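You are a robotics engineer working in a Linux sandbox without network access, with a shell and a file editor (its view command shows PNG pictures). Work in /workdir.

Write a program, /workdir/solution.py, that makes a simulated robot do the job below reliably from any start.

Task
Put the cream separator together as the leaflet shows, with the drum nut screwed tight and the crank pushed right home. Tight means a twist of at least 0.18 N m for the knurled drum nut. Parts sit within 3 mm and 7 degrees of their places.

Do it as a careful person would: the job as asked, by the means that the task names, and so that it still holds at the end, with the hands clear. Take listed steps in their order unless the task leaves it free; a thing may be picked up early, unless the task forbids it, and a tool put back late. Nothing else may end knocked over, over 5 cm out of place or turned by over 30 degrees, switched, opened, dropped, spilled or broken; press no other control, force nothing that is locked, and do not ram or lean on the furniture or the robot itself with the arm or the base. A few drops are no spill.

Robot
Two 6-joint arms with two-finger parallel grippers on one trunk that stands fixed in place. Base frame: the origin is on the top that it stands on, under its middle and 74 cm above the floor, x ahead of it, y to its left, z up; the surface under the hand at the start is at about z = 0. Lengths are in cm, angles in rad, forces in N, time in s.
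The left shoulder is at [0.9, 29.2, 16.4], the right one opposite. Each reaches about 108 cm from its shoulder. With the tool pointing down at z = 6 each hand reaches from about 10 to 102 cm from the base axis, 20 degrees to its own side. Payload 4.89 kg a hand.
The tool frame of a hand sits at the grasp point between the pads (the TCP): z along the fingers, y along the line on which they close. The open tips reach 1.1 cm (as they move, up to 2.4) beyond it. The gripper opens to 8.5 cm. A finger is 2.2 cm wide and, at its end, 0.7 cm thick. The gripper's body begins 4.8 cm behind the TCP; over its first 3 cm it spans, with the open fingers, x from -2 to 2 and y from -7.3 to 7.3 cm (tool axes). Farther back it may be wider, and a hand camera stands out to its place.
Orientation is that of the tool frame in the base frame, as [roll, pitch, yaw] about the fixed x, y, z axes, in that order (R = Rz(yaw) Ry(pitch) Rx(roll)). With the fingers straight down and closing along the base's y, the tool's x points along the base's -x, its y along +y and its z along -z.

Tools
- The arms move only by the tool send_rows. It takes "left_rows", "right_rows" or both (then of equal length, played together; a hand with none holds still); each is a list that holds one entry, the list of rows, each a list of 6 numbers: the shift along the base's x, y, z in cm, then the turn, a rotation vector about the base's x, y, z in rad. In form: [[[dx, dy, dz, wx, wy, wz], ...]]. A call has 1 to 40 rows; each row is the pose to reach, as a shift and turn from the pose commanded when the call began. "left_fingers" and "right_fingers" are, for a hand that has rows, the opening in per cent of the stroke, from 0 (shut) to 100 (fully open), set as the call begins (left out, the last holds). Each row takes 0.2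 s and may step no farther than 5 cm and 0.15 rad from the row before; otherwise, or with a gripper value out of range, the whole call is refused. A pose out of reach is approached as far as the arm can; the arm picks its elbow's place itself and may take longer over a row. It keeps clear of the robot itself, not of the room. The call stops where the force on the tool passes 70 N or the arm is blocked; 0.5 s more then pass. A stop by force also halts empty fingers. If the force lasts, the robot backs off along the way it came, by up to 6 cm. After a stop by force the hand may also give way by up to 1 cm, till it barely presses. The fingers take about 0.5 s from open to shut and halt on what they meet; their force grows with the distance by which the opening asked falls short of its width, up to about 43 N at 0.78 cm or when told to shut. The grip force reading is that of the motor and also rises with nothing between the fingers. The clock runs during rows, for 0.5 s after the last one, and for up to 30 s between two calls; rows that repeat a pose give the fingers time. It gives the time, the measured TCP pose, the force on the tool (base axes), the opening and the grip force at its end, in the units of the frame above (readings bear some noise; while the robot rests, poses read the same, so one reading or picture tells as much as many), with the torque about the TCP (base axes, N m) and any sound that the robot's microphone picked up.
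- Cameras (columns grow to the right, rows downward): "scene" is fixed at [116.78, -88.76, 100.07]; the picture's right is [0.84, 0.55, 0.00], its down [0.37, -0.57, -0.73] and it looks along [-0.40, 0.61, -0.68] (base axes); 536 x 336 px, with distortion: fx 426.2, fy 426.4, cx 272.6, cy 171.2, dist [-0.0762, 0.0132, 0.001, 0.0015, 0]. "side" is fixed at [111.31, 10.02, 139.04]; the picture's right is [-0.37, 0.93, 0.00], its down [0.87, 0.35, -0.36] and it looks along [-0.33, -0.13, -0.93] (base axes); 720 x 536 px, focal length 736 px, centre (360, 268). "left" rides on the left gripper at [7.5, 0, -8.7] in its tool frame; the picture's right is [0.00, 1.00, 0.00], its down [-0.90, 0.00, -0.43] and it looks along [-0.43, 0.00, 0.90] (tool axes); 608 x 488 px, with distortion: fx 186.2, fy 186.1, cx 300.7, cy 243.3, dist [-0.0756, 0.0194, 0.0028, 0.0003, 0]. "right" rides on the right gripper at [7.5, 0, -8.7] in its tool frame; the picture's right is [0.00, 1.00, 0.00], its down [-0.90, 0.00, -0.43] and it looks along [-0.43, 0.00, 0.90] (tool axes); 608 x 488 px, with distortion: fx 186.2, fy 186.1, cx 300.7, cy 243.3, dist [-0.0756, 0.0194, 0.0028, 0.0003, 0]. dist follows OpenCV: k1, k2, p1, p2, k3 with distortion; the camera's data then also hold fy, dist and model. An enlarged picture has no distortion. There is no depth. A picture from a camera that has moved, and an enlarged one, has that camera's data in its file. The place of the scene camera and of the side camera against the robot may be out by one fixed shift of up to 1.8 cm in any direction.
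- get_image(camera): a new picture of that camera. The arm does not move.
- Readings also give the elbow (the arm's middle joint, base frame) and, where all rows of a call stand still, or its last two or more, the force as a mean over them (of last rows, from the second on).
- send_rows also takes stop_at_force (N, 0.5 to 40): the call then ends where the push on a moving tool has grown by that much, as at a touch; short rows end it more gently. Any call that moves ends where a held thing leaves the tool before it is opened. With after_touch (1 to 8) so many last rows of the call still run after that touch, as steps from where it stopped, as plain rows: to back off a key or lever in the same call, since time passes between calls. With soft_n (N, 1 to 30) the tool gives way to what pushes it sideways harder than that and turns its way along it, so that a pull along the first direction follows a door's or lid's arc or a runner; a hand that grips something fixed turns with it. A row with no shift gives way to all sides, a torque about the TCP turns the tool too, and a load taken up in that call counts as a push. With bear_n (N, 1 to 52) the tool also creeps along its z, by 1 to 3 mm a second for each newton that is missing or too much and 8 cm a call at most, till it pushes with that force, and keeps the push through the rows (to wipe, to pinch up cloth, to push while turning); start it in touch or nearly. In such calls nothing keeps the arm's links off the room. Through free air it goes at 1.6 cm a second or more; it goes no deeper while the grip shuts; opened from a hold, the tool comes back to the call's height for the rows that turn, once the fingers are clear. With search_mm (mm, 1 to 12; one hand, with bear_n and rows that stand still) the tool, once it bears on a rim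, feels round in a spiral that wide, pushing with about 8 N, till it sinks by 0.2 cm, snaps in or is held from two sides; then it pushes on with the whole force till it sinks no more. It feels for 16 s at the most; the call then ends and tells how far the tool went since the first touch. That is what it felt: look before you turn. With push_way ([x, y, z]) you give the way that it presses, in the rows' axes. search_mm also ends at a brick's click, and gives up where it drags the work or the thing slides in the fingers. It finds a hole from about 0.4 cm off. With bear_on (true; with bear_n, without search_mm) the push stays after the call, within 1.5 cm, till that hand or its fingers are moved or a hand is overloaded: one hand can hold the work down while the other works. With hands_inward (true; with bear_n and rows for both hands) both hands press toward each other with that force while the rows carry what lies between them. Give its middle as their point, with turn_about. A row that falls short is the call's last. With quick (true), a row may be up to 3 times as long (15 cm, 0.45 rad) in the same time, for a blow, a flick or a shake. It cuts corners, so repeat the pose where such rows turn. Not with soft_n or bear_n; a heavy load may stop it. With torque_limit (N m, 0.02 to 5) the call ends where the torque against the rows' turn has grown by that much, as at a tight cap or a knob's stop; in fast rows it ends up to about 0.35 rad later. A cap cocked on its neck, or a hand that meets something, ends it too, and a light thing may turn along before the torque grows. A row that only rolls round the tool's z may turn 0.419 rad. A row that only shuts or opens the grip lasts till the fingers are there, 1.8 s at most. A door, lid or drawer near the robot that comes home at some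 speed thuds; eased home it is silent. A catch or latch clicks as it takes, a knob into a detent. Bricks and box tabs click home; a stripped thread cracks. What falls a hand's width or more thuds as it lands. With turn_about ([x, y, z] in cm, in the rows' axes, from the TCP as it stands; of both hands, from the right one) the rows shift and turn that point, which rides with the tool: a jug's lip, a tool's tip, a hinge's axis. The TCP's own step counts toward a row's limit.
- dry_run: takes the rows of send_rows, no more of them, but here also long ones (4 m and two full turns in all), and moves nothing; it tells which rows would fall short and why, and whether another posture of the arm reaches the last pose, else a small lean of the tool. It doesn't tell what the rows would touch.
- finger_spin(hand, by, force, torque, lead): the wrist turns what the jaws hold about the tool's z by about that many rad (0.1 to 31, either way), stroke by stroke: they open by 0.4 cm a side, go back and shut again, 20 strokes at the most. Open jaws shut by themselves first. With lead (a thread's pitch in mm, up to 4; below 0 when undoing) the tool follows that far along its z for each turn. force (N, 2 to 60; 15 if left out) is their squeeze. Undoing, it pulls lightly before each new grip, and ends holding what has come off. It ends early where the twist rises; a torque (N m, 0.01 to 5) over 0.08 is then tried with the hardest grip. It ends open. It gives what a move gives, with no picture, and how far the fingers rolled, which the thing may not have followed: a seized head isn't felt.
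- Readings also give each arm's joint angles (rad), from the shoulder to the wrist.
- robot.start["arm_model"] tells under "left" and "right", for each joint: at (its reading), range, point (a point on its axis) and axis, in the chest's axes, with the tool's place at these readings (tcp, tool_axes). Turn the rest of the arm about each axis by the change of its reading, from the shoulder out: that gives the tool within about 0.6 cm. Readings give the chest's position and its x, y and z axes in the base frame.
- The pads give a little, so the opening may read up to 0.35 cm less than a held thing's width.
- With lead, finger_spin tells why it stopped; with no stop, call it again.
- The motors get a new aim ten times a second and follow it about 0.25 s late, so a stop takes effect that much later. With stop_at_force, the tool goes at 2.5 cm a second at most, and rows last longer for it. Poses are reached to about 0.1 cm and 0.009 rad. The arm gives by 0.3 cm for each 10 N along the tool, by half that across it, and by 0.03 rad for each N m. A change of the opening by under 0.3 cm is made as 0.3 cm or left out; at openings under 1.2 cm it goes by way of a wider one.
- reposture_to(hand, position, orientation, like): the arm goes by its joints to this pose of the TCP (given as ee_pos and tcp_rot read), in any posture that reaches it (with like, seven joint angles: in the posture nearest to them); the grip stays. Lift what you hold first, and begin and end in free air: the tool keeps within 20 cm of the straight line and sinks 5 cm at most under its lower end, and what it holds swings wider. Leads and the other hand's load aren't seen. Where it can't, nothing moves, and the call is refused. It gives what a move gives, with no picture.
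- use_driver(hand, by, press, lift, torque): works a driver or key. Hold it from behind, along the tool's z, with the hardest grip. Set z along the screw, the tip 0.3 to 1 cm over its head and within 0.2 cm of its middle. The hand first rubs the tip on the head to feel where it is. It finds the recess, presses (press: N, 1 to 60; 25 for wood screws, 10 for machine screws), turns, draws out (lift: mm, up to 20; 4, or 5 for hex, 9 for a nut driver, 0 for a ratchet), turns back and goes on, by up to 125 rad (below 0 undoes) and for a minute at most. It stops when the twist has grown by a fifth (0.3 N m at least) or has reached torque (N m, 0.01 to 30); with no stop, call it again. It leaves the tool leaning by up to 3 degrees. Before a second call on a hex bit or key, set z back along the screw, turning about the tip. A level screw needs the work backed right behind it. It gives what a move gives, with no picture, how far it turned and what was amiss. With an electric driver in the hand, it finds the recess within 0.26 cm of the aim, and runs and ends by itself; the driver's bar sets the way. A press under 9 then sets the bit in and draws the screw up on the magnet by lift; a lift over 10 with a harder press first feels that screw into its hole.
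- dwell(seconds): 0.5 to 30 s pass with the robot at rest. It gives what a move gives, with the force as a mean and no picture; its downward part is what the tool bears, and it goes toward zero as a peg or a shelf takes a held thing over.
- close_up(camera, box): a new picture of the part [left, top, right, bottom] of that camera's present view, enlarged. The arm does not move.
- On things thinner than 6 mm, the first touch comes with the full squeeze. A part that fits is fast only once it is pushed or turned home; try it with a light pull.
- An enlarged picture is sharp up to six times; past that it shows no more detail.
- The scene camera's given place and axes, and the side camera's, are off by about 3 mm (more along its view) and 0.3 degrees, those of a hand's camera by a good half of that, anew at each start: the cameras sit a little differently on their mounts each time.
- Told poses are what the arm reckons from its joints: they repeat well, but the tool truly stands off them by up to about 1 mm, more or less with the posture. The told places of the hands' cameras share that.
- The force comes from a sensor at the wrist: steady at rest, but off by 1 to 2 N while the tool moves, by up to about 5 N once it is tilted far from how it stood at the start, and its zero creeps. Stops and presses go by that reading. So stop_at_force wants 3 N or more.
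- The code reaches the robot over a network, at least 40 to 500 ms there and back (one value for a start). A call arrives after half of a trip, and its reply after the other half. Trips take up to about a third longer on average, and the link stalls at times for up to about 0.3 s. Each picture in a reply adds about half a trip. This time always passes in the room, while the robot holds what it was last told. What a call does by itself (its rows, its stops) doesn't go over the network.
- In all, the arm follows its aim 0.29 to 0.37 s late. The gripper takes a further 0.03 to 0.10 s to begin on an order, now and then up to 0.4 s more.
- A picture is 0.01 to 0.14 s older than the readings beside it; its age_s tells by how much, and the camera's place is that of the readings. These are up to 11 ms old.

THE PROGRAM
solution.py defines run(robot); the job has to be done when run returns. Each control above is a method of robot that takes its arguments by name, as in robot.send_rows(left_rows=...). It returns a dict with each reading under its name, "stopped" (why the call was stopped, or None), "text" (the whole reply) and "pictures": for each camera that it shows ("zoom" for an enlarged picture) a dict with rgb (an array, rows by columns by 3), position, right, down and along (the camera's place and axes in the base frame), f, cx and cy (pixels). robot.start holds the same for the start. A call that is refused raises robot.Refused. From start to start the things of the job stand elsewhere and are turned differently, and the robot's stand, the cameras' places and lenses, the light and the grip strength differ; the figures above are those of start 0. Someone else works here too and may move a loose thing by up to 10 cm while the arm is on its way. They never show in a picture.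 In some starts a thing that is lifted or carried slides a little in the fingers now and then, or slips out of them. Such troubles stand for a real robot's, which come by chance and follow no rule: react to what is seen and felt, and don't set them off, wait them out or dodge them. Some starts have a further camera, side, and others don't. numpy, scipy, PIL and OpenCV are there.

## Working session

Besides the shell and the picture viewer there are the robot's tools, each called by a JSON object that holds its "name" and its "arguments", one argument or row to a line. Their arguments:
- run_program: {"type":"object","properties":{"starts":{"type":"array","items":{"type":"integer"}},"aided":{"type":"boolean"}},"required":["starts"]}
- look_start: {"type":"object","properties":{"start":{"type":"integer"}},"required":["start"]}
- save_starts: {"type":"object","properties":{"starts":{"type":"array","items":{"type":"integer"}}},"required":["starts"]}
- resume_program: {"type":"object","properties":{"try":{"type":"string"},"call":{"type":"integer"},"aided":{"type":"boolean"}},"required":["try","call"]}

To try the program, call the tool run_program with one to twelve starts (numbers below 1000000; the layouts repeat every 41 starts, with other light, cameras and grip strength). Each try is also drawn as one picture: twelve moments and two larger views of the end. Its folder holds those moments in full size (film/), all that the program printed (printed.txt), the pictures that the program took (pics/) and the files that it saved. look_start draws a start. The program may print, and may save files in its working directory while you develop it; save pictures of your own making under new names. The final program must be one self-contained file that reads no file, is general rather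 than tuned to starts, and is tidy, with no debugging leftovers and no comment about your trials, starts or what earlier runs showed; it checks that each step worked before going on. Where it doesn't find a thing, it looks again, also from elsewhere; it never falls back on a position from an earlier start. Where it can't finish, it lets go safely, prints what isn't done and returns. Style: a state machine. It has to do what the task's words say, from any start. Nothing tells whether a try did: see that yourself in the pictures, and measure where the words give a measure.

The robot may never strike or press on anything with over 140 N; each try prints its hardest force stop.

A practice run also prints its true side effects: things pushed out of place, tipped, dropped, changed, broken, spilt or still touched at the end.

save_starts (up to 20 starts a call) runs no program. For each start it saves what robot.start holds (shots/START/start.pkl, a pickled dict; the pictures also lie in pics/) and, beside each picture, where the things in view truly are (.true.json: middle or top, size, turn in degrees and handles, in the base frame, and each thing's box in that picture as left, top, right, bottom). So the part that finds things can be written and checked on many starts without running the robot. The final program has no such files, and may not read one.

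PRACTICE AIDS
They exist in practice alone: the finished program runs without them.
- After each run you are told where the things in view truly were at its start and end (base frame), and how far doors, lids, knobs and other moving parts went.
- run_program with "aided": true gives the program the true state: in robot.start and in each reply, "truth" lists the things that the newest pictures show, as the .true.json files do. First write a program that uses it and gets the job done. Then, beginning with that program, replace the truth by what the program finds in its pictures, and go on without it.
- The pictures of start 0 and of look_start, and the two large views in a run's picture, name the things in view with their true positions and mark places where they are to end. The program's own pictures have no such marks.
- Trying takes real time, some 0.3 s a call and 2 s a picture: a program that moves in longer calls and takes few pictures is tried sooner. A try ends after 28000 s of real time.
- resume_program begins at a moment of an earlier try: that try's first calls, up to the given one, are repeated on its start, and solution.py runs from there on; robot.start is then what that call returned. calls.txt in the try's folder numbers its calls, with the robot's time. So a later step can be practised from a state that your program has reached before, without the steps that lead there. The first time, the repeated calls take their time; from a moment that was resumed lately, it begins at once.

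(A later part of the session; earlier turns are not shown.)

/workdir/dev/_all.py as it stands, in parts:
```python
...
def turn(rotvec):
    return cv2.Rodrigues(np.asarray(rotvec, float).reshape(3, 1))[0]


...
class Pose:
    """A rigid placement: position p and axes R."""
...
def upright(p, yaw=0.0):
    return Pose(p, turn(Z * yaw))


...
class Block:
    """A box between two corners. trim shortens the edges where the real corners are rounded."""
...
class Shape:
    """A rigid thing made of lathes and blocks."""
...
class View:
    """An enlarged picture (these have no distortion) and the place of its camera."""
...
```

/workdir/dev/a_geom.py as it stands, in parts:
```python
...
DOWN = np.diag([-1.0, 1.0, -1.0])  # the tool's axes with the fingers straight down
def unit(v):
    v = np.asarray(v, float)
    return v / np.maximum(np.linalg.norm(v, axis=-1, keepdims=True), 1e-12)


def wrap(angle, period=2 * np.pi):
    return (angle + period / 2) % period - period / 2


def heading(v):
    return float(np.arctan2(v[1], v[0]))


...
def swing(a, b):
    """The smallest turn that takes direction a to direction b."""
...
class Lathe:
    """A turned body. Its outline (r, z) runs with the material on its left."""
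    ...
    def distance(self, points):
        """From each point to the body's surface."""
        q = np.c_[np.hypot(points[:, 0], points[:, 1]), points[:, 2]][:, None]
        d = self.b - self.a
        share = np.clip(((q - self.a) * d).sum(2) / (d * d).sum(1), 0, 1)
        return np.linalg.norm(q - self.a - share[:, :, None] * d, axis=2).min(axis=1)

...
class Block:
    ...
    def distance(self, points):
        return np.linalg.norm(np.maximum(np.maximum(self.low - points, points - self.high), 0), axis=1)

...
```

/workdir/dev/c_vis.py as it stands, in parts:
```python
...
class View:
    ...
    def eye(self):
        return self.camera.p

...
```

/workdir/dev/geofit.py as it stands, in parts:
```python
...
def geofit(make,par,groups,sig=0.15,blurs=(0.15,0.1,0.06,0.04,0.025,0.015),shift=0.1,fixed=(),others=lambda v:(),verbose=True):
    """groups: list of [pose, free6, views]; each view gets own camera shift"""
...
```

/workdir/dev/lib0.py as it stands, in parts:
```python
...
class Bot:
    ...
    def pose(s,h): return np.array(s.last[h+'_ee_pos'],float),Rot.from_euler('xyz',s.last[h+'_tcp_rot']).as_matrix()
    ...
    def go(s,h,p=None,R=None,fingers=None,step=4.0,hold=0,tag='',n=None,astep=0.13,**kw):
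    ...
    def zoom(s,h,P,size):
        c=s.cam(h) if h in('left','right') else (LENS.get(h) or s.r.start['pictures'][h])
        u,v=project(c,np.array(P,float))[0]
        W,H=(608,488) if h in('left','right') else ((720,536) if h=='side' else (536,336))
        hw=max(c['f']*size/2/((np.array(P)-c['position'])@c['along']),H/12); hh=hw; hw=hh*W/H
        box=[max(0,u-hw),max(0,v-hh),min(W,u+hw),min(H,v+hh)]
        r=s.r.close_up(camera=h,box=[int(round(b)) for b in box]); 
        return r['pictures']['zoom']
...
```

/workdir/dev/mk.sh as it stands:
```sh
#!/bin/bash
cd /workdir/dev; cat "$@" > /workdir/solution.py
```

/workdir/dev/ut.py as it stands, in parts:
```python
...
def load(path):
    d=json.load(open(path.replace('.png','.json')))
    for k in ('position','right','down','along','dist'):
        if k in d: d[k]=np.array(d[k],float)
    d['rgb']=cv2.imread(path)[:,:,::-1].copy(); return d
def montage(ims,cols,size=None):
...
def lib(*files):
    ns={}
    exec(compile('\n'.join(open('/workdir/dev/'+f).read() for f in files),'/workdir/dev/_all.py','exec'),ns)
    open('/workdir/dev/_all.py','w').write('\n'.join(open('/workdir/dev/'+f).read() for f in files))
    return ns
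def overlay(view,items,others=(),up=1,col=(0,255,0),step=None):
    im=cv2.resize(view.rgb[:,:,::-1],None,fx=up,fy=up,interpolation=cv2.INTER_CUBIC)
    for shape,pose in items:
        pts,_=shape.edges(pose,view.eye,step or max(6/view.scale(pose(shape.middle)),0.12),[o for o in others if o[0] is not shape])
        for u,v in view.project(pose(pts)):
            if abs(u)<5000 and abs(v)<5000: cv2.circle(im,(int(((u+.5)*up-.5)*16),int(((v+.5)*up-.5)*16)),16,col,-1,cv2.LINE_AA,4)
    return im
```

View /workdir/pics/m.png

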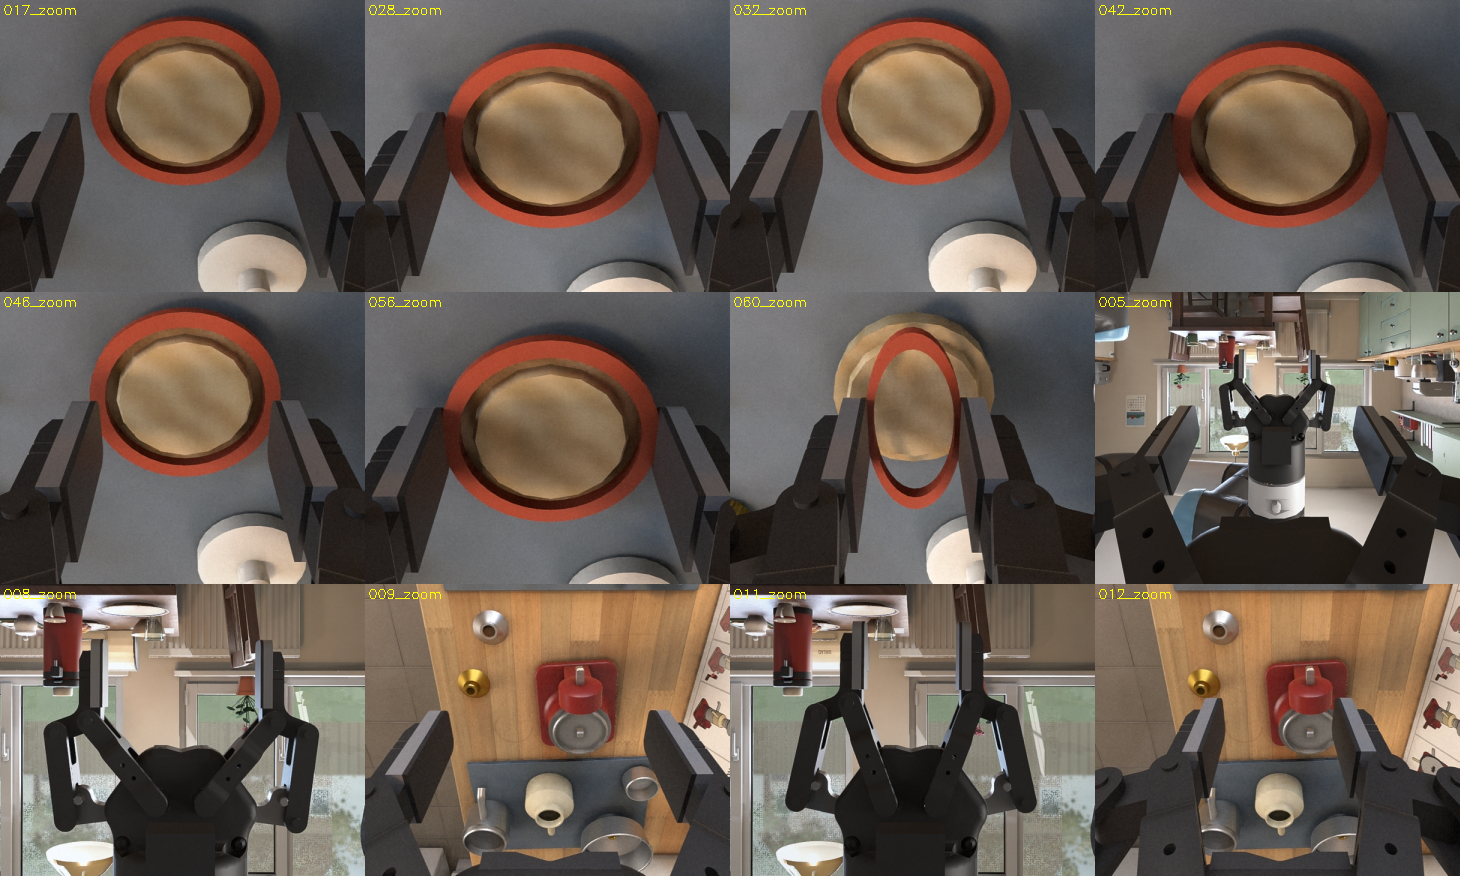

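```bash
cd /workdir; python3 -c "
import cv2,sys,numpy as np; sys.path.insert(0,'dev'); from ut import *
ims=[]
for s,c in ((13,'side'),(5,'side'),(13,'scene'),(23,'scene'),(7,'scene'),(9,'side')):
    p=load('shots/%d/pics/000_%s.png'%(s,c)); P=np.array([24,5,12.])-p['position']; z=P@p['along']; u=p['cx']+p['f']*(P@p['right'])/z; v=p['cy']+p['f']*(P@p['down'])/z; h=p['f']*38/z
    im=cv2.getRectSubPix(p['rgb'][:,:,::-1].copy(),(int(2*h),int(1.6*h)),(u,v)); ims.append(cv2.resize(im,(500,400),interpolation=cv2.INTER_CUBIC))
cv2.imwrite('pics/m.png',montage(ims,3))
for s in range(0,40,3): 
    p=load('shots/%d/pics/000_scene.png'%s); T=json.load(open('shots/%d/pics/000_side.true.json'%s))['things']; print(s,p['position'],[t['centre'][:2] for t in T if t['name']=='drum seal'],[(t['centre'][:2],t['yaw']) for t in T if 'stand' in t['name']])
"
```

```text
0 [116.78 -88.76 100.07] [[39.4, -30.2]] [([50.5, 7.9], -86.0)]
3 [130.6   81.94  96.87] [[35.9, -30.3]] [([52.4, 9.5], 25.0)]
6 [91.29 68.6  67.81] [[44.4, -35.2]] [([60.5, 2.7], 96.0)]
9 [103.8   64.4   81.94] [[44.4, -35.2]] [([62.6, 0.8], -26.0)]
12 [138.46  85.84 141.53] [[34.4, -25.2]] [([44.9, 9.5], 88.0)]
15 [107.82  70.32 118.7 ] [[44.4, -35.2]] [([53.5, 3.9], -53.0)]
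18 [ 97.33 -49.46  86.72] [[34.4, -25.2]] [([43.7, 14.5], -98.0)]
21 [ 82.86 -81.33  85.85] [[44.6, -38.8]] [([53.9, -3.5], 91.0)]
24 [114.11  90.81 109.94] [[44.4, -20.2]] [([55.4, 13.0], 86.0)]
27 [100.69 -64.    82.42] [[44.9, -30.6]] [([53.9, 1.9], 172.0)]
30 [98.13 78.6  68.03] [[44.4, -25.2]] [([55.1, 10.1], 120.0)]
33 [122.7  -78.62 107.57] [[44.4, -30.2]] [([56.9, 8.6], 70.0)]
36 [122.18  67.03  87.17] [[44.8, -20.7]] [([60.1, 15.5], -121.0)]
39 [123.67 -79.9  150.46] [[39.5, -25.2]] [([50.1, 8.2], 86.0)]
```

View /workdir/pics/m.png

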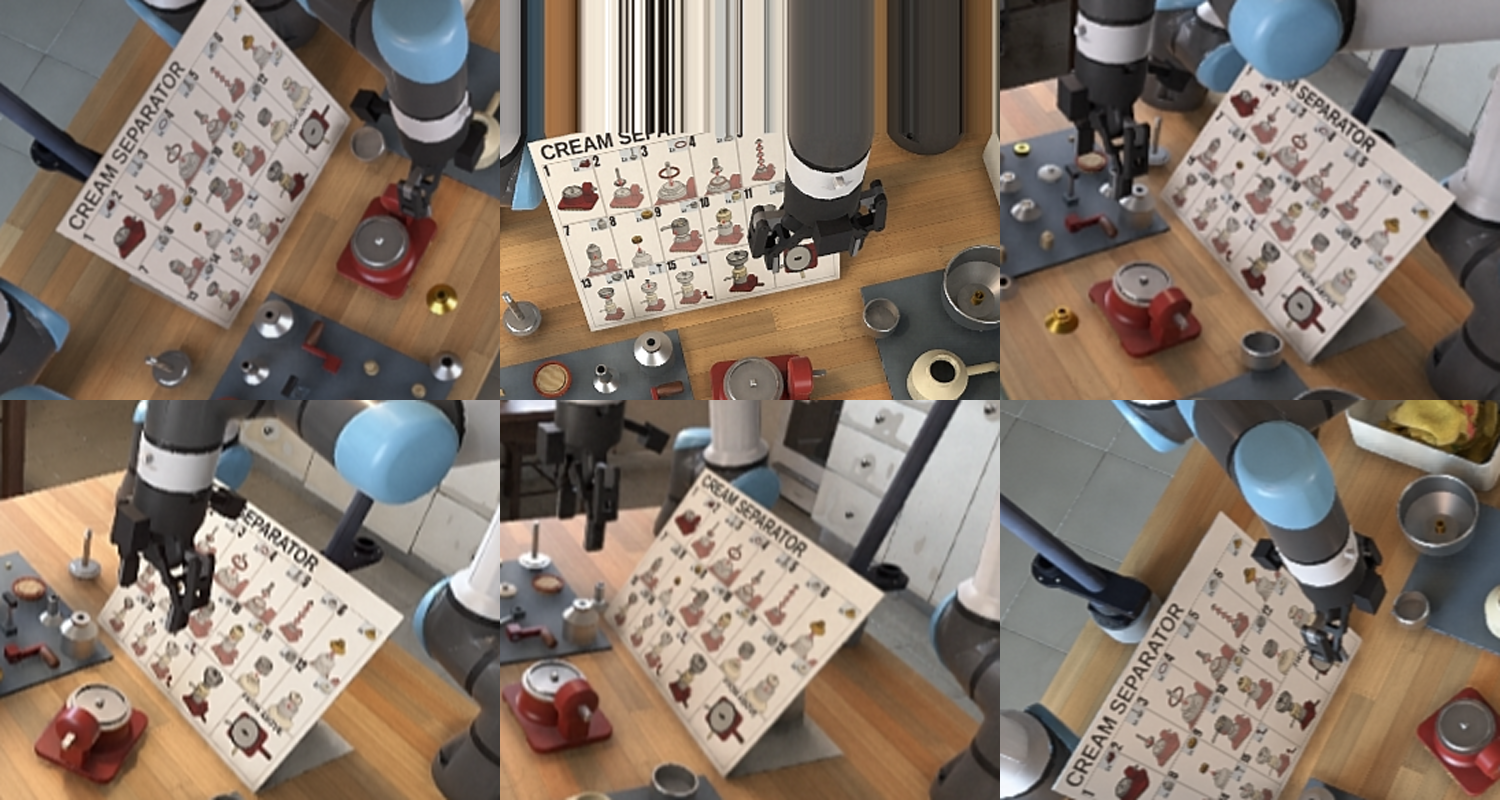

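```bash
cd /workdir/dev; cat > g_leaf.py <<'EOF'
from geofit import *
def und(p,up=2):
    p=dict(p); K=np.array([[p['f'],0,p['cx']-.5],[0,p.get('fy',p['f']),p['cy']-.5],[0,0,1]]); K2=np.array([[p['f']*up,0,p['cx']*up-.5],[0,p['f']*up,p['cy']*up-.5],[0,0,1]])
    H,W=p['rgb'].shape[:2]; m=cv2.initUndistortRectifyMap(K,p.get('dist'),None,K2,(W*up,H*up),cv2.CV_32FC1)
    p['rgb']=cv2.remap(p['rgb'],m[0],m[1],cv2.INTER_CUBIC); p['f']*=up;p['cx']*=up;p['cy']*=up; return View(p)
if __name__=='__main__':
  mk=lambda w,h,a,z:[Block((-.2,-w,0),(0,w,h),Pose((0,0,z),turn(-Y*a)))]
  ims=[]
  for s in (13,7,9,0,23,24):
    vs=[und(load('/workdir/shots/%d/pics/000_%s.png'%(s,c))) for c in ('side','scene','left','right')]
    T=json.load(open('/workdir/shots/%d/pics/000_side.true.json'%s))['things']; c=[t['centre'] for t in T if t['name']=='drum seal'][0]
    par=dict(w=21,h=30,a=.6,z=.3); G=[[upright([c[0]-9.5,c[1]+32,0]),[2,2,0,0,0,.02],vs]]
    par=geofit(mk,par,G,sig=dict(w=1,h=2,a=.1,z=.2),shift=.2,blurs=(1.5,1,.6,.4,.3,.2,.15)); print(s,c,G[0][0].p-c)
    sh=Shape(*mk(**par)); ims.append(overlay(vs[2],[(sh,G[0][0])],step=.5))
  cv2.imwrite('/workdir/pics/m.png',montage(ims,3,(456,366)))
EOF
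python3 g_leaf.py | grep -v shifts
```

```text
w=21.020?, h=29.969?, a=0.529, z=0.379? support [0.85, 0.73, 0.88, 0.65]
 pose [26.951  7.494  0.   ] yaw -0.52 tilt 0.00
13 [34.4, -25.2, 1.9] [-7.44901928 32.69351891 -1.9       ]
w=20.929?, h=30.134?, a=0.523, z=0.161? support [0.52, 0.74, 0.74]
 pose [38.043  7.153  0.   ] yaw 0.29 tilt 0.00
7 [44.4, -25.2, 1.9] [-6.3572905 32.3531196 -1.9      ]
w=17.288?, h=30.034?, a=0.535, z=-0.004? support [0.66, 0.58, 0.64, 0.63]
 pose [37.374 -7.135  0.   ] yaw -1.39 tilt 0.00
9 [44.4, -35.2, 1.9] [-7.02570834 28.06469733 -1.9       ]
w=20.983?, h=30.009?, a=0.531, z=0.425? support [0.59, 0.63, 0.63, 0.69]
 pose [31.696  4.282  0.   ] yaw -1.50 tilt 0.00
0 [39.4, -30.2, 1.9] [-7.70397886 34.48233288 -1.9       ]
w=20.731?, h=29.264?, a=0.528, z=0.221? support [0.59, 0.6, 0.7]
 pose [37.603  7.563  0.   ] yaw -0.76 tilt 0.00
23 [44.4, -25.2, 1.9] [-6.79696357 32.76258686 -1.9       ]
w=21.065?, h=30.235?, a=0.523, z=0.025? support [0.58, 0.72, 0.74]
 pose [36.974 14.548  0.   ] yaw 1.30 tilt 0.00
24 [44.4, -20.2, 1.9] [-7.42635241 34.74809535 -1.9       ]
```

```bash
cd /workdir/dev; cat > b_parts.py <<'EOF'

# ------------------------------------------------------------------- parts
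# A part's origin is the middle of its underside, z its axis.

ALONG_X = turn(Y * np.pi / 2)


def rod(a, b, radius):
    a, b = np.array(a, float), np.array(b, float)
    length = np.linalg.norm(b - a)
    return Lathe([(0, 0), (radius, 0), (radius, length), (0, length)], Pose(a, swing(Z, b - a)), plain=(1, 2))


def link(a, b, width, thickness):
    """A flat bar between two points (y, z) of the gripper."""
    a, b = np.r_[0, a], np.r_[0, b]
    return Block((-width / 2, -thickness / 2, -0.5), (width / 2, thickness / 2, np.linalg.norm(b - a) + 0.5),
                 Pose(a, turn(-X * np.arctan2(b[1] - a[1], b[2] - a[2]))))


def tip_reach(opening):
    """How far the finger tips stand beyond the TCP."""
    return -3.3 + float(np.sqrt(5.72 ** 2 - (opening / 2 - 0.6) ** 2))


@functools.lru_cache(maxsize=None)
def gripper_shape(opening):
    half, tip, shut = opening / 2, tip_reach(opening), 1 - opening / 8.5
    pieces = [Block((-2, -3.7, -8), (2, 3.7, -6)), Block((-2, -2.2, -6), (2, 2.2, -4.8)),
              Block((-4.5, -2, -12.5), (-2, 2, -8.3)), Block((3, -1.6, -12.5), (9.8, 1.6, -9.2)),
              Lathe([(0, -19), (4, -19), (4, -13), (3.8, -7.5), (0, -7.5)])]
    for s in (-1, 1):
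        pieces += [Block((-1.1, s * half, tip - 3.75), (1.1, s * (half + 0.7), tip)),
                   Block((-0.8, s * (half + 0.7), tip - 4.4), (0.8, s * (half + 1.35), tip - 0.6)),
                   link((s * (half + 0.75), tip - 4.45), (s * (half + 2.55), tip - 5.1), 2.7, 1.1),
                   link((s * 1.32, -7.75), (s * (half + 0.75), tip - 4.45), 3.8, 1.1),
                   link((s * (half + 2.55), tip - 5.1), (s * (6.3 - 0.75 * shut), -8.7 + 2.4 * shut), 2.2, 1.2)]
    return Shape(*pieces)


def gripper(opening):
    return gripper_shape(round(float(np.clip(opening, 0, 8.5)), 1))


SEAT_LEVEL = 5.4  # of the stand's steel plate
SHAFT_LEVEL = 7.5  # of the crank shaft
SHAFT_END = 10.9

STAND = Shape(
    Lathe([(4.6, 1.4), (4.6, 5.0), (4.65, 5.0), (4.65, SEAT_LEVEL), (3.98, SEAT_LEVEL), (3.98, 6.3), (3.82, 6.5),
           (3.68, 6.5), (3.68, SEAT_LEVEL), (0, SEAT_LEVEL)], plain=(0, 1)),
    Block((-0.5, -0.5, SEAT_LEVEL), (0.5, 0.5, 6.7)),
    Block((8.6, -0.5, SHAFT_LEVEL - 0.5), (SHAFT_END, 0.5, SHAFT_LEVEL + 0.5)),
    Lathe([(0, 5.6), (2.8, 5.9), (2.8, 8.4), (0, 8.8)], Pose((0, 0, SHAFT_LEVEL), ALONG_X)),
    Block((5.75, -1.77, 1.4), (8.45, 1.77, 5.4)),
    Block((-6.4, -6.2, 0.2), (8.8, 6.2, 1.35), trim=1.8))
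DRUM = Shape(
    Lathe([(0, 1.5), (3.1, 1.5), (3.1, 1.8), (2.47, 1.8), (2.47, 2.02), (2.3, 2.2), (0.6, 2.2), (0.6, 9.7),
           (0.5, 9.8), (0, 9.8)]),
    Block((-1.27, -1.27, 0), (1.27, 1.27, 1.5), drawn=False))
SEAL = Shape(Lathe([(2.54, 0), (3.05, 0), (3.05, 0.4), (2.54, 0.4), (2.54, 0)]))
DISTRIBUTOR = Shape(Lathe([(0.76, 0), (2.15, 0), (2.15, 0.08), (0.97, 1.2), (0.85, 1.2), (0.85, 4.5), (0.77, 4.6),
                           (0.64, 4.6), (0.64, 0.12), (0.76, 0)]))
DISC = Shape(Lathe([(2.36, 0), (2.6, 0), (1.3, 1.28), (1.3, 1.44), (1.16, 1.44), (1.16, 1.62), (0.915, 1.62),
                    (0.915, 1.22), (1.22, 1.22), (2.36, 0)]))
BRASS_CONE = Shape(Lathe([(2.36, 0), (2.6, 0), (1.31, 1.27), (1.31, 1.42), (1.0, 1.42), (1.0, 2.2), (0.66, 2.2),
                          (0.66, 1.25), (1.22, 1.25), (2.36, 0)]))
HOOD = Shape(Lathe([(2.83, 0), (3, 0), (3, 4), (1.5, 5.5), (1.5, 6.3), (0.65, 6.3), (0.65, 6.15), (2.73, 3.9),
                    (2.73, 0.15), (2.83, 0)], plain=(7,)))
NUT = Shape(Lathe([(0.63, 0), (1.5, 0), (1.5, 1.0), (1.45, 1.1), (0.63, 1.1), (0.63, 0)], plain=(2,)))
STEEL_SPOUT = Shape(
    Lathe([(4.11, 0), (4.3, 0), (4.3, 5), (3.95, 5), (3.95, 5.6), (3.79, 5.8), (3.65, 5.8), (3.65, 5), (4.01, 4.7),
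           (4.01, 0.15), (4.11, 0)], plain=(8,)),
    rod((4.2, 0, 3.5), (9.15, 0, 2.95), 0.65), rod((9.15, 0, 2.95), (10, 0, 2), 0.65))
CREAM_SPOUT = Shape(
    Lathe([(4.11, 0), (4.3, 0), (4.3, 3.55), (2.42, 4.85), (2.42, 5.92), (2.18, 5.92), (2.06, 5.77), (2.06, 4.85),
           (4.01, 3.45), (4.01, 0.15), (4.11, 0)], plain=(8,)),
    rod((4.2, 0, 2.6), (9.15, 0, 2.05), 0.68), rod((9.15, 0, 2.05), (10.1, 0, 1), 0.68))
CHAMBER = Shape(Lathe([(0, 0), (1.85, 0), (2.03, 0.3), (2.03, 0.7), (2.9, 0.7), (2.9, 3.18), (2.78, 3.3), (2.6, 3.3),
                       (2.6, 1), (0, 1)], plain=(2,)))
FLOAT = Shape(Lathe([(0, 0), (2.05, 0), (2.2, 0.15), (2.2, 0.82), (2.05, 1.02), (0.6, 1.02), (0.6, 1.9), (0.5, 2),
                     (0, 2)]))
TANK = Shape(Lathe([(0, 0.8), (3.05, 0.8), (3.11, 0), (3.35, 0), (3.35, 0.8), (6.28, 2.73), (6.7, 6.2), (6.83, 6.4),
                    (6.67, 6.6), (6.5, 6.35), (6.08, 2.78), (3.08, 1), (0.9, 1), (0.9, 2.6), (0.62, 2.6), (0.62, 1),
                    (0, 1)], plain=(6, 8)))
STOPPER = Shape(Lathe([(0, 0), (0.33, 0), (0.5, 0.3), (0.5, 6.3)]), Block((-1.7, -0.57, 6.3), (1.7, 0.57, 7.5), trim=0.15))
# The crank's origin is the mouth of its socket; x runs out along the shaft, z from the handle to the hub.
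CRANK = Shape(Block((0, -1, -1), (2.4, 1, 1)), Block((1.5, -0.55, -5.85), (2.4, 0.55, -1), trim=0.15),
              Lathe([(0, 0), (0.7, 0), (1, 0.45), (1, 3.75), (0.7, 4.2), (0, 4.2)], Pose((2.4, 0, -5), ALONG_X), plain=(2, 3)))
PEDESTAL = Shape(Lathe([(0, 0), (2.64, 0), (2.64, 0.9), (2.08, 0.9), (2.08, 1.3), (0, 1.3)]))
PEG = Shape(Lathe([(0, 0), (1.0, 0), (1.0, 2.1), (0.7, 2.1), (0.7, 2.6), (0, 2.6)]))
LEAFLET = Shape(Block((-0.3, -21, 0.2), (0, 21, 30.2), Pose(R=turn(-Y * np.pi / 6))))

EOF
sed -i 's/^import cv2$/import functools\n\nimport cv2/' a_geom.py
cat > d_arm.py <<'EOF'

# -------------------------------------------------------------------- arms

class Arm:
    """An arm's kinematics, from the model that the robot gives."""

    JOINTS = [0, 1, 3, 4, 5, 6]

    def __init__(self, start, side):
        model = start["arm_model"][side]
        chest = Pose(start["chest position"], np.transpose(start["chest axes"]))
        self.home = np.array(model["at"])[self.JOINTS]
        self.low, self.high = np.array(model["range"])[self.JOINTS].T
        self.points = chest(np.array(model["point"])[self.JOINTS])
        self.axes = unit(np.array(model["axis"])[self.JOINTS]) @ chest.R.T
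        axes = Rotation.from_matrix(np.transpose(model["tool_axes"])).as_matrix()
        self.tool = chest @ Pose(model["tcp"], axes)

    def chain(self, joints):
        """The joints' points and axes, and the tool's pose."""
        R, shift, points, axes = np.eye(3), np.zeros(3), [], []
        for point, axis, angle in zip(self.points, self.axes, joints - self.home):
            points.append(R @ point + shift)
            axes.append(R @ axis)
            R = R @ turn(axis * angle)
            shift = points[-1] - R @ point
        return np.array(points), np.array(axes), Pose(shift, R) @ self.tool

    def solve(self, goal, seed=None):
        """Joint angles for a pose of the tool, with the elbow up, or None."""
        if seed is None:
            upright_goal = Pose(goal.p - 24 * goal.axis - 24 * Z, swing(goal.axis, -Z) @ goal.R)
            seed = self.home.copy()
            swung = heading(upright_goal.p - self.points[0]) - heading(self.tool.p - self.points[0])
            seed[0] += swung * self.axes[0, 2]
            seed[5] += (upright_goal.yaw - self.tool.yaw - swung) * self.axes[5, 2]
        joints = np.array(seed, float)
        for _ in range(25):
            points, axes, tool = self.chain(joints)
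            error = np.r_[(goal.p - tool.p) / 30, cv2.Rodrigues(goal.R @ tool.R.T)[0].ravel()]
            if np.abs(error).max() < 1e-3:
                joints[5] = wrap(joints[5])
                inside = (joints > self.low + 0.06).all() and (joints < self.high - 0.06).all()
                sound = joints[2] > 0.35 and np.sin(joints[4]) * np.sign(self.home[4]) > 0.3
                return joints if inside and sound else None
            J = np.c_[np.cross(axes, tool.p - points) / 30, axes].T
            step = np.linalg.solve(J.T @ J + 1e-4 * np.eye(6), J.T @ error)
            joints += step / max(1.0, np.abs(step).max() / 0.5)
        return None

    def links(self, joints):
        """Spheres (middles, radii) that cover the arm from its shoulder to the gripper's body."""
        (base, shoulder, elbow, wrist1, wrist2, flange), _, tool = self.chain(joints)
        side = unit(shoulder - base)
        forearm, wrist3 = elbow - 13.1 * side, flange - 10 * tool.axis
        capsules = [(base, shoulder + 2 * side, 6), (shoulder, elbow, 5), (elbow + side, forearm + 2 * side, 5.5),
                    (forearm, wrist1, 3.9), (wrist1, wrist2, 4.3), (wrist2, wrist3, 4.3),
                    (wrist3 - 2 * tool.axis, flange, 4.3)]
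        spheres = np.vstack([np.c_[np.linspace(a, b, n), np.full(n, radius)] for a, b, radius in capsules
                             for n in [int(np.linalg.norm(b - a) / 2.5) + 2]])
        return spheres[:, :3], spheres[:, 3]

EOF
cat > t_arm.py <<'EOF'
from ut import *
globals().update({k:v for k,v in lib('a_geom.py','b_parts.py','c_vis.py','d_arm.py').items() if not k.startswith('__')})
import pickle,time
s=pickle.load(open('/workdir/shots/13/start.pkl','rb'))
leaf=upright((27,7.5,0))
for side in ('left','right'):
    a=Arm(s,side); print(side,a.home,a.chain(np.array(s[side+'_joint angles'])[a.JOINTS])[2].p,s[side+'_ee_pos'])
    for nm,p in (('start',s[side+'_ee_pos']),('cham',(33.8,29.6,4)),('tank',(37.3,43.5,4)),('cream',(50,33.4,8)),('steel',(62,40.4,8)),('stand',(45,12,15)),('standhi',(45,12,30)),('disc',(60,-37,4)),('drum',(28,-33,9))):
        t=time.time(); q=a.solve(Pose(p,DOWN)); t=time.time()-t
        if q is None: print(nm,None); continue
        c,r=a.links(q); d=LEAFLET.distance(leaf,c)-r
        print(nm,q.round(2),'clear %.1f at %d'%(d.min(),d.argmin()),'%.1f ms'%(t*1e3))
print(len(gripper(3).points))
EOF
python3 t_arm.py
```

```text
left [0.30037 0.1391  1.48545 1.62612 1.57202 0.30281] [54.70297663 12.98668366 32.17143311] [54.67, 12.94, 32.2]
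start [0.3  0.14 1.48 1.62 1.57 0.3 ] clear 3.1 at 12 0.6 ms
cham [-0.04 -0.19  2.63  2.44  1.57 -0.04] clear 2.3 at 11 0.8 ms
tank [-0.49 -0.16  2.61  2.45  1.57 -0.49] clear -2.7 at 7 0.7 ms
cream [-0.11  0.09  2.22  2.31  1.57 -0.11] clear -0.4 at 12 0.7 ms
steel [-0.21  0.33  1.91  2.24  1.57 -0.21] clear -1.5 at 11 0.6 ms
stand [0.38 0.08 2.01 2.09 1.57 0.38] clear 4.5 at 12 0.6 ms
standhi [ 0.38 -0.04  1.73  1.69  1.57  0.38] clear 5.6 at 12 0.4 ms
disc None
drum [1.11 0.79 1.13 1.91 1.57 1.11] clear 2.7 at 17 0.5 ms
right [-0.07156 -0.08604  1.84953  1.76313  1.57045 -0.07261] [ 51.62591903 -31.8421002   26.99413066] [51.68, -31.83, 27.04]
start [-0.07 -0.09  1.85  1.76  1.57 -0.07] clear 9.4 at 7 0.3 ms
cham [1.02 0.8  1.23 2.04 1.57 1.02] clear 7.6 at 19 0.7 ms
tank None
cream [0.89 1.07 0.62 1.69 1.57 0.89] clear 3.6 at 19 0.7 ms
steel None
stand [0.74 0.47 1.5  1.97 1.57 0.74] clear 13.8 at 15 0.5 ms
standhi [0.74 0.39 1.22 1.61 1.57 0.74] clear 15.0 at 14 0.6 ms
disc [-0.16  0.36  2.    2.36  1.57 -0.16] clear 8.9 at 7 0.5 ms
drum [-0.21 -0.65  2.67  2.02  1.57 -0.21] clear 8.7 at 7 0.7 ms
5255
```

```bash
cd /workdir/dev; cat > e6.py <<'EOF'
def run(robot):
    b=Bot(robot)
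    def st(tag):
        r=b.last; print(tag,r['left_ee_pos'],r['left_joint angles'],r['stopped'],r['left_contact_force'],[l for l in r['text'].split('\n') if not l.startswith(('clock','left_','right_','chest'))][:3])
    b.go('left',[55,30,25],hold=2); st('a'); b.zoom('scene',[14,26,22],30)
    for p in ([50,33.4,14],[62,40.4,14],[66,44,14],[45,40,14],[37.3,43.5,14],[33,47,14]):
        b.go('left',p,step=1.5,hold=2); st(str(p)); b.zoom('scene',[14,26,22],30)
    b.go('left',[55,15,32],hold=2); st('end'); b.zoom('scene',[14,26,22],30)
EOF
./mk.sh lib0.py e6.py
```

```text
(no output)
```

{"name": "run_program", "arguments": {
  "starts": [13],
  "aided": true
}}

```text
start 13: the program ran to its end; ended at 23 s after 16 calls; force stops 0; side effects: none; picture: runs/011_start13/film.png
truly, at the start (base frame, cm): separator stand middle [44.0, 12.1, 5.2], turned 90.0 degrees; drum bottom middle [22.6, -22.3, 4.9], turned 135.0 degrees; drum seal middle [34.4, -25.2, 1.9], turned 90.0 degrees; milk distributor middle [34.4, -16.8, 3.1], turned 90.0 degrees; cone disc middle [63.9, -33.6, 1.6], turned -144.0 degrees; cone disc middle [59.6, -25.2, 2.5], turned 90.0 degrees; cone disc middle [59.6, -16.8, 2.5], turned 90.0 degrees; cone disc middle [61.6, -2.5, 1.3], turned -173.0 degrees; cone disc middle [51.2, -33.6, 2.5], turned 90.0 degrees; cone disc middle [51.2, -25.2, 2.5], turned 90.0 degrees; cone disc middle [51.2, -16.8, 2.5], turned 90.0 degrees; brass cone middle [55.9, 7.1, 1.1], turned 17.0 degrees; drum hood middle [34.4, -8.4, 4.0], turned 90.0 degrees; milk float middle [42.8, -25.2, 1.8], turned 90.0 degrees; milk stopper middle [42.8, -16.8, 4.6], turned 90.0 degrees; separator crank middle [42.9, -8.5, 1.8], turned 90.0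 degrees
truly, at the end (base frame, cm): separator stand middle [44.0, 12.1, 5.2], turned 90.0 degrees; drum bottom middle [22.6, -22.3, 4.9], turned 135.0 degrees; drum seal middle [34.4, -25.2, 1.9], turned 90.0 degrees; milk distributor middle [34.4, -16.8, 3.1], turned 90.0 degrees; cone disc middle [63.9, -33.6, 1.6], turned -144.0 degrees; cone disc middle [59.6, -25.2, 2.5], turned 90.0 degrees; cone disc middle [59.6, -16.8, 2.5], turned 90.0 degrees; cone disc middle [61.6, -2.5, 1.3], turned -173.0 degrees; cone disc middle [51.2, -33.6, 2.5], turned 90.0 degrees; cone disc middle [51.2, -25.2, 2.5], turned 90.0 degrees; cone disc middle [51.2, -16.8, 2.5], turned 90.0 degrees; brass cone middle [55.9, 7.1, 1.1], turned 17.0 degrees; drum hood middle [34.4, -8.4, 4.0], turned 90.0 degrees; milk float middle [42.8, -25.2, 1.8], turned 90.0 degrees; milk stopper middle [42.8, -16.8, 4.6], turned 90.0 degrees; separator crank middle [42.9, -8.5, 1.8], turned 90.0 degrees
a [54.93, 29.97, 25.03] [-0.028, 0.014, 0.0, 1.806, 1.822, 1.571, -0.026] None [0.6, -0.1, -0.4] ["left joints allow a turn about the tool's z of: [2.967, -2.967]"]
[50, 33.4, 14] [49.99, 33.39, 14.02] [-0.11, -0.014, 0.0, 2.14, 2.129, 1.573, -0.106] None [0.6, -0.2, 0.4] ["left joints allow a turn about the tool's z of: [2.793, -3.142]"]
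[62, 40.4, 14] [61.95, 40.4, 14.01] [-0.213, 0.244, 0.0, 1.845, 2.091, 1.573, -0.209] None [-0.3, -0.2, -0.1] ["left joints allow a turn about the tool's z of: [2.793, -3.142]"]
[66, 44, 14] [65.98, 43.96, 14.03] [-0.258, 0.332, 0.0, 1.726, 2.059, 1.573, -0.255] None [0.0, 0.1, -0.3] ["left joints allow a turn about the tool's z of: [2.793, -3.316]", 'the left upper arm leant on something, up to 5 N']
[45, 40, 14] [44.99, 40.02, 13.97] [-0.298, -0.166, 0.0, 2.276, 2.112, 1.573, -0.297] None [1.1, 0.3, -0.7] ["left joints allow a turn about the tool's z of: [2.618, -3.316]"]
[37.3, 43.5, 14] [37.29, 43.51, 14.0] [-0.489, -0.41, 0.0, 2.435, 2.026, 1.571, -0.487] None [0.6, 0.6, -0.2] ["left joints allow a turn about the tool's z of: [2.443, -3.491]"]
[33, 47, 14] [32.95, 46.94, 14.01] [-0.691, -0.562, 0.0, 2.503, 1.941, 1.571, -0.689] None [0.7, 0.1, -0.1] ["left joints allow a turn about the tool's z of: [2.269, -3.665]"]
end [54.94, 14.93, 32.01] [0.264, 0.122, 0.0, 1.511, 1.634, 1.573, 0.267] None [-0.1, 0.1, -0.7] ["left joints allow a turn about the tool's z of: [3.316, -2.793]"]
```

```bash
cd /workdir; python3 dev/ut.py pics/m.png 4 0.75 runs/011_start13/pics/*zoom.png
```

```text
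(no output)
```

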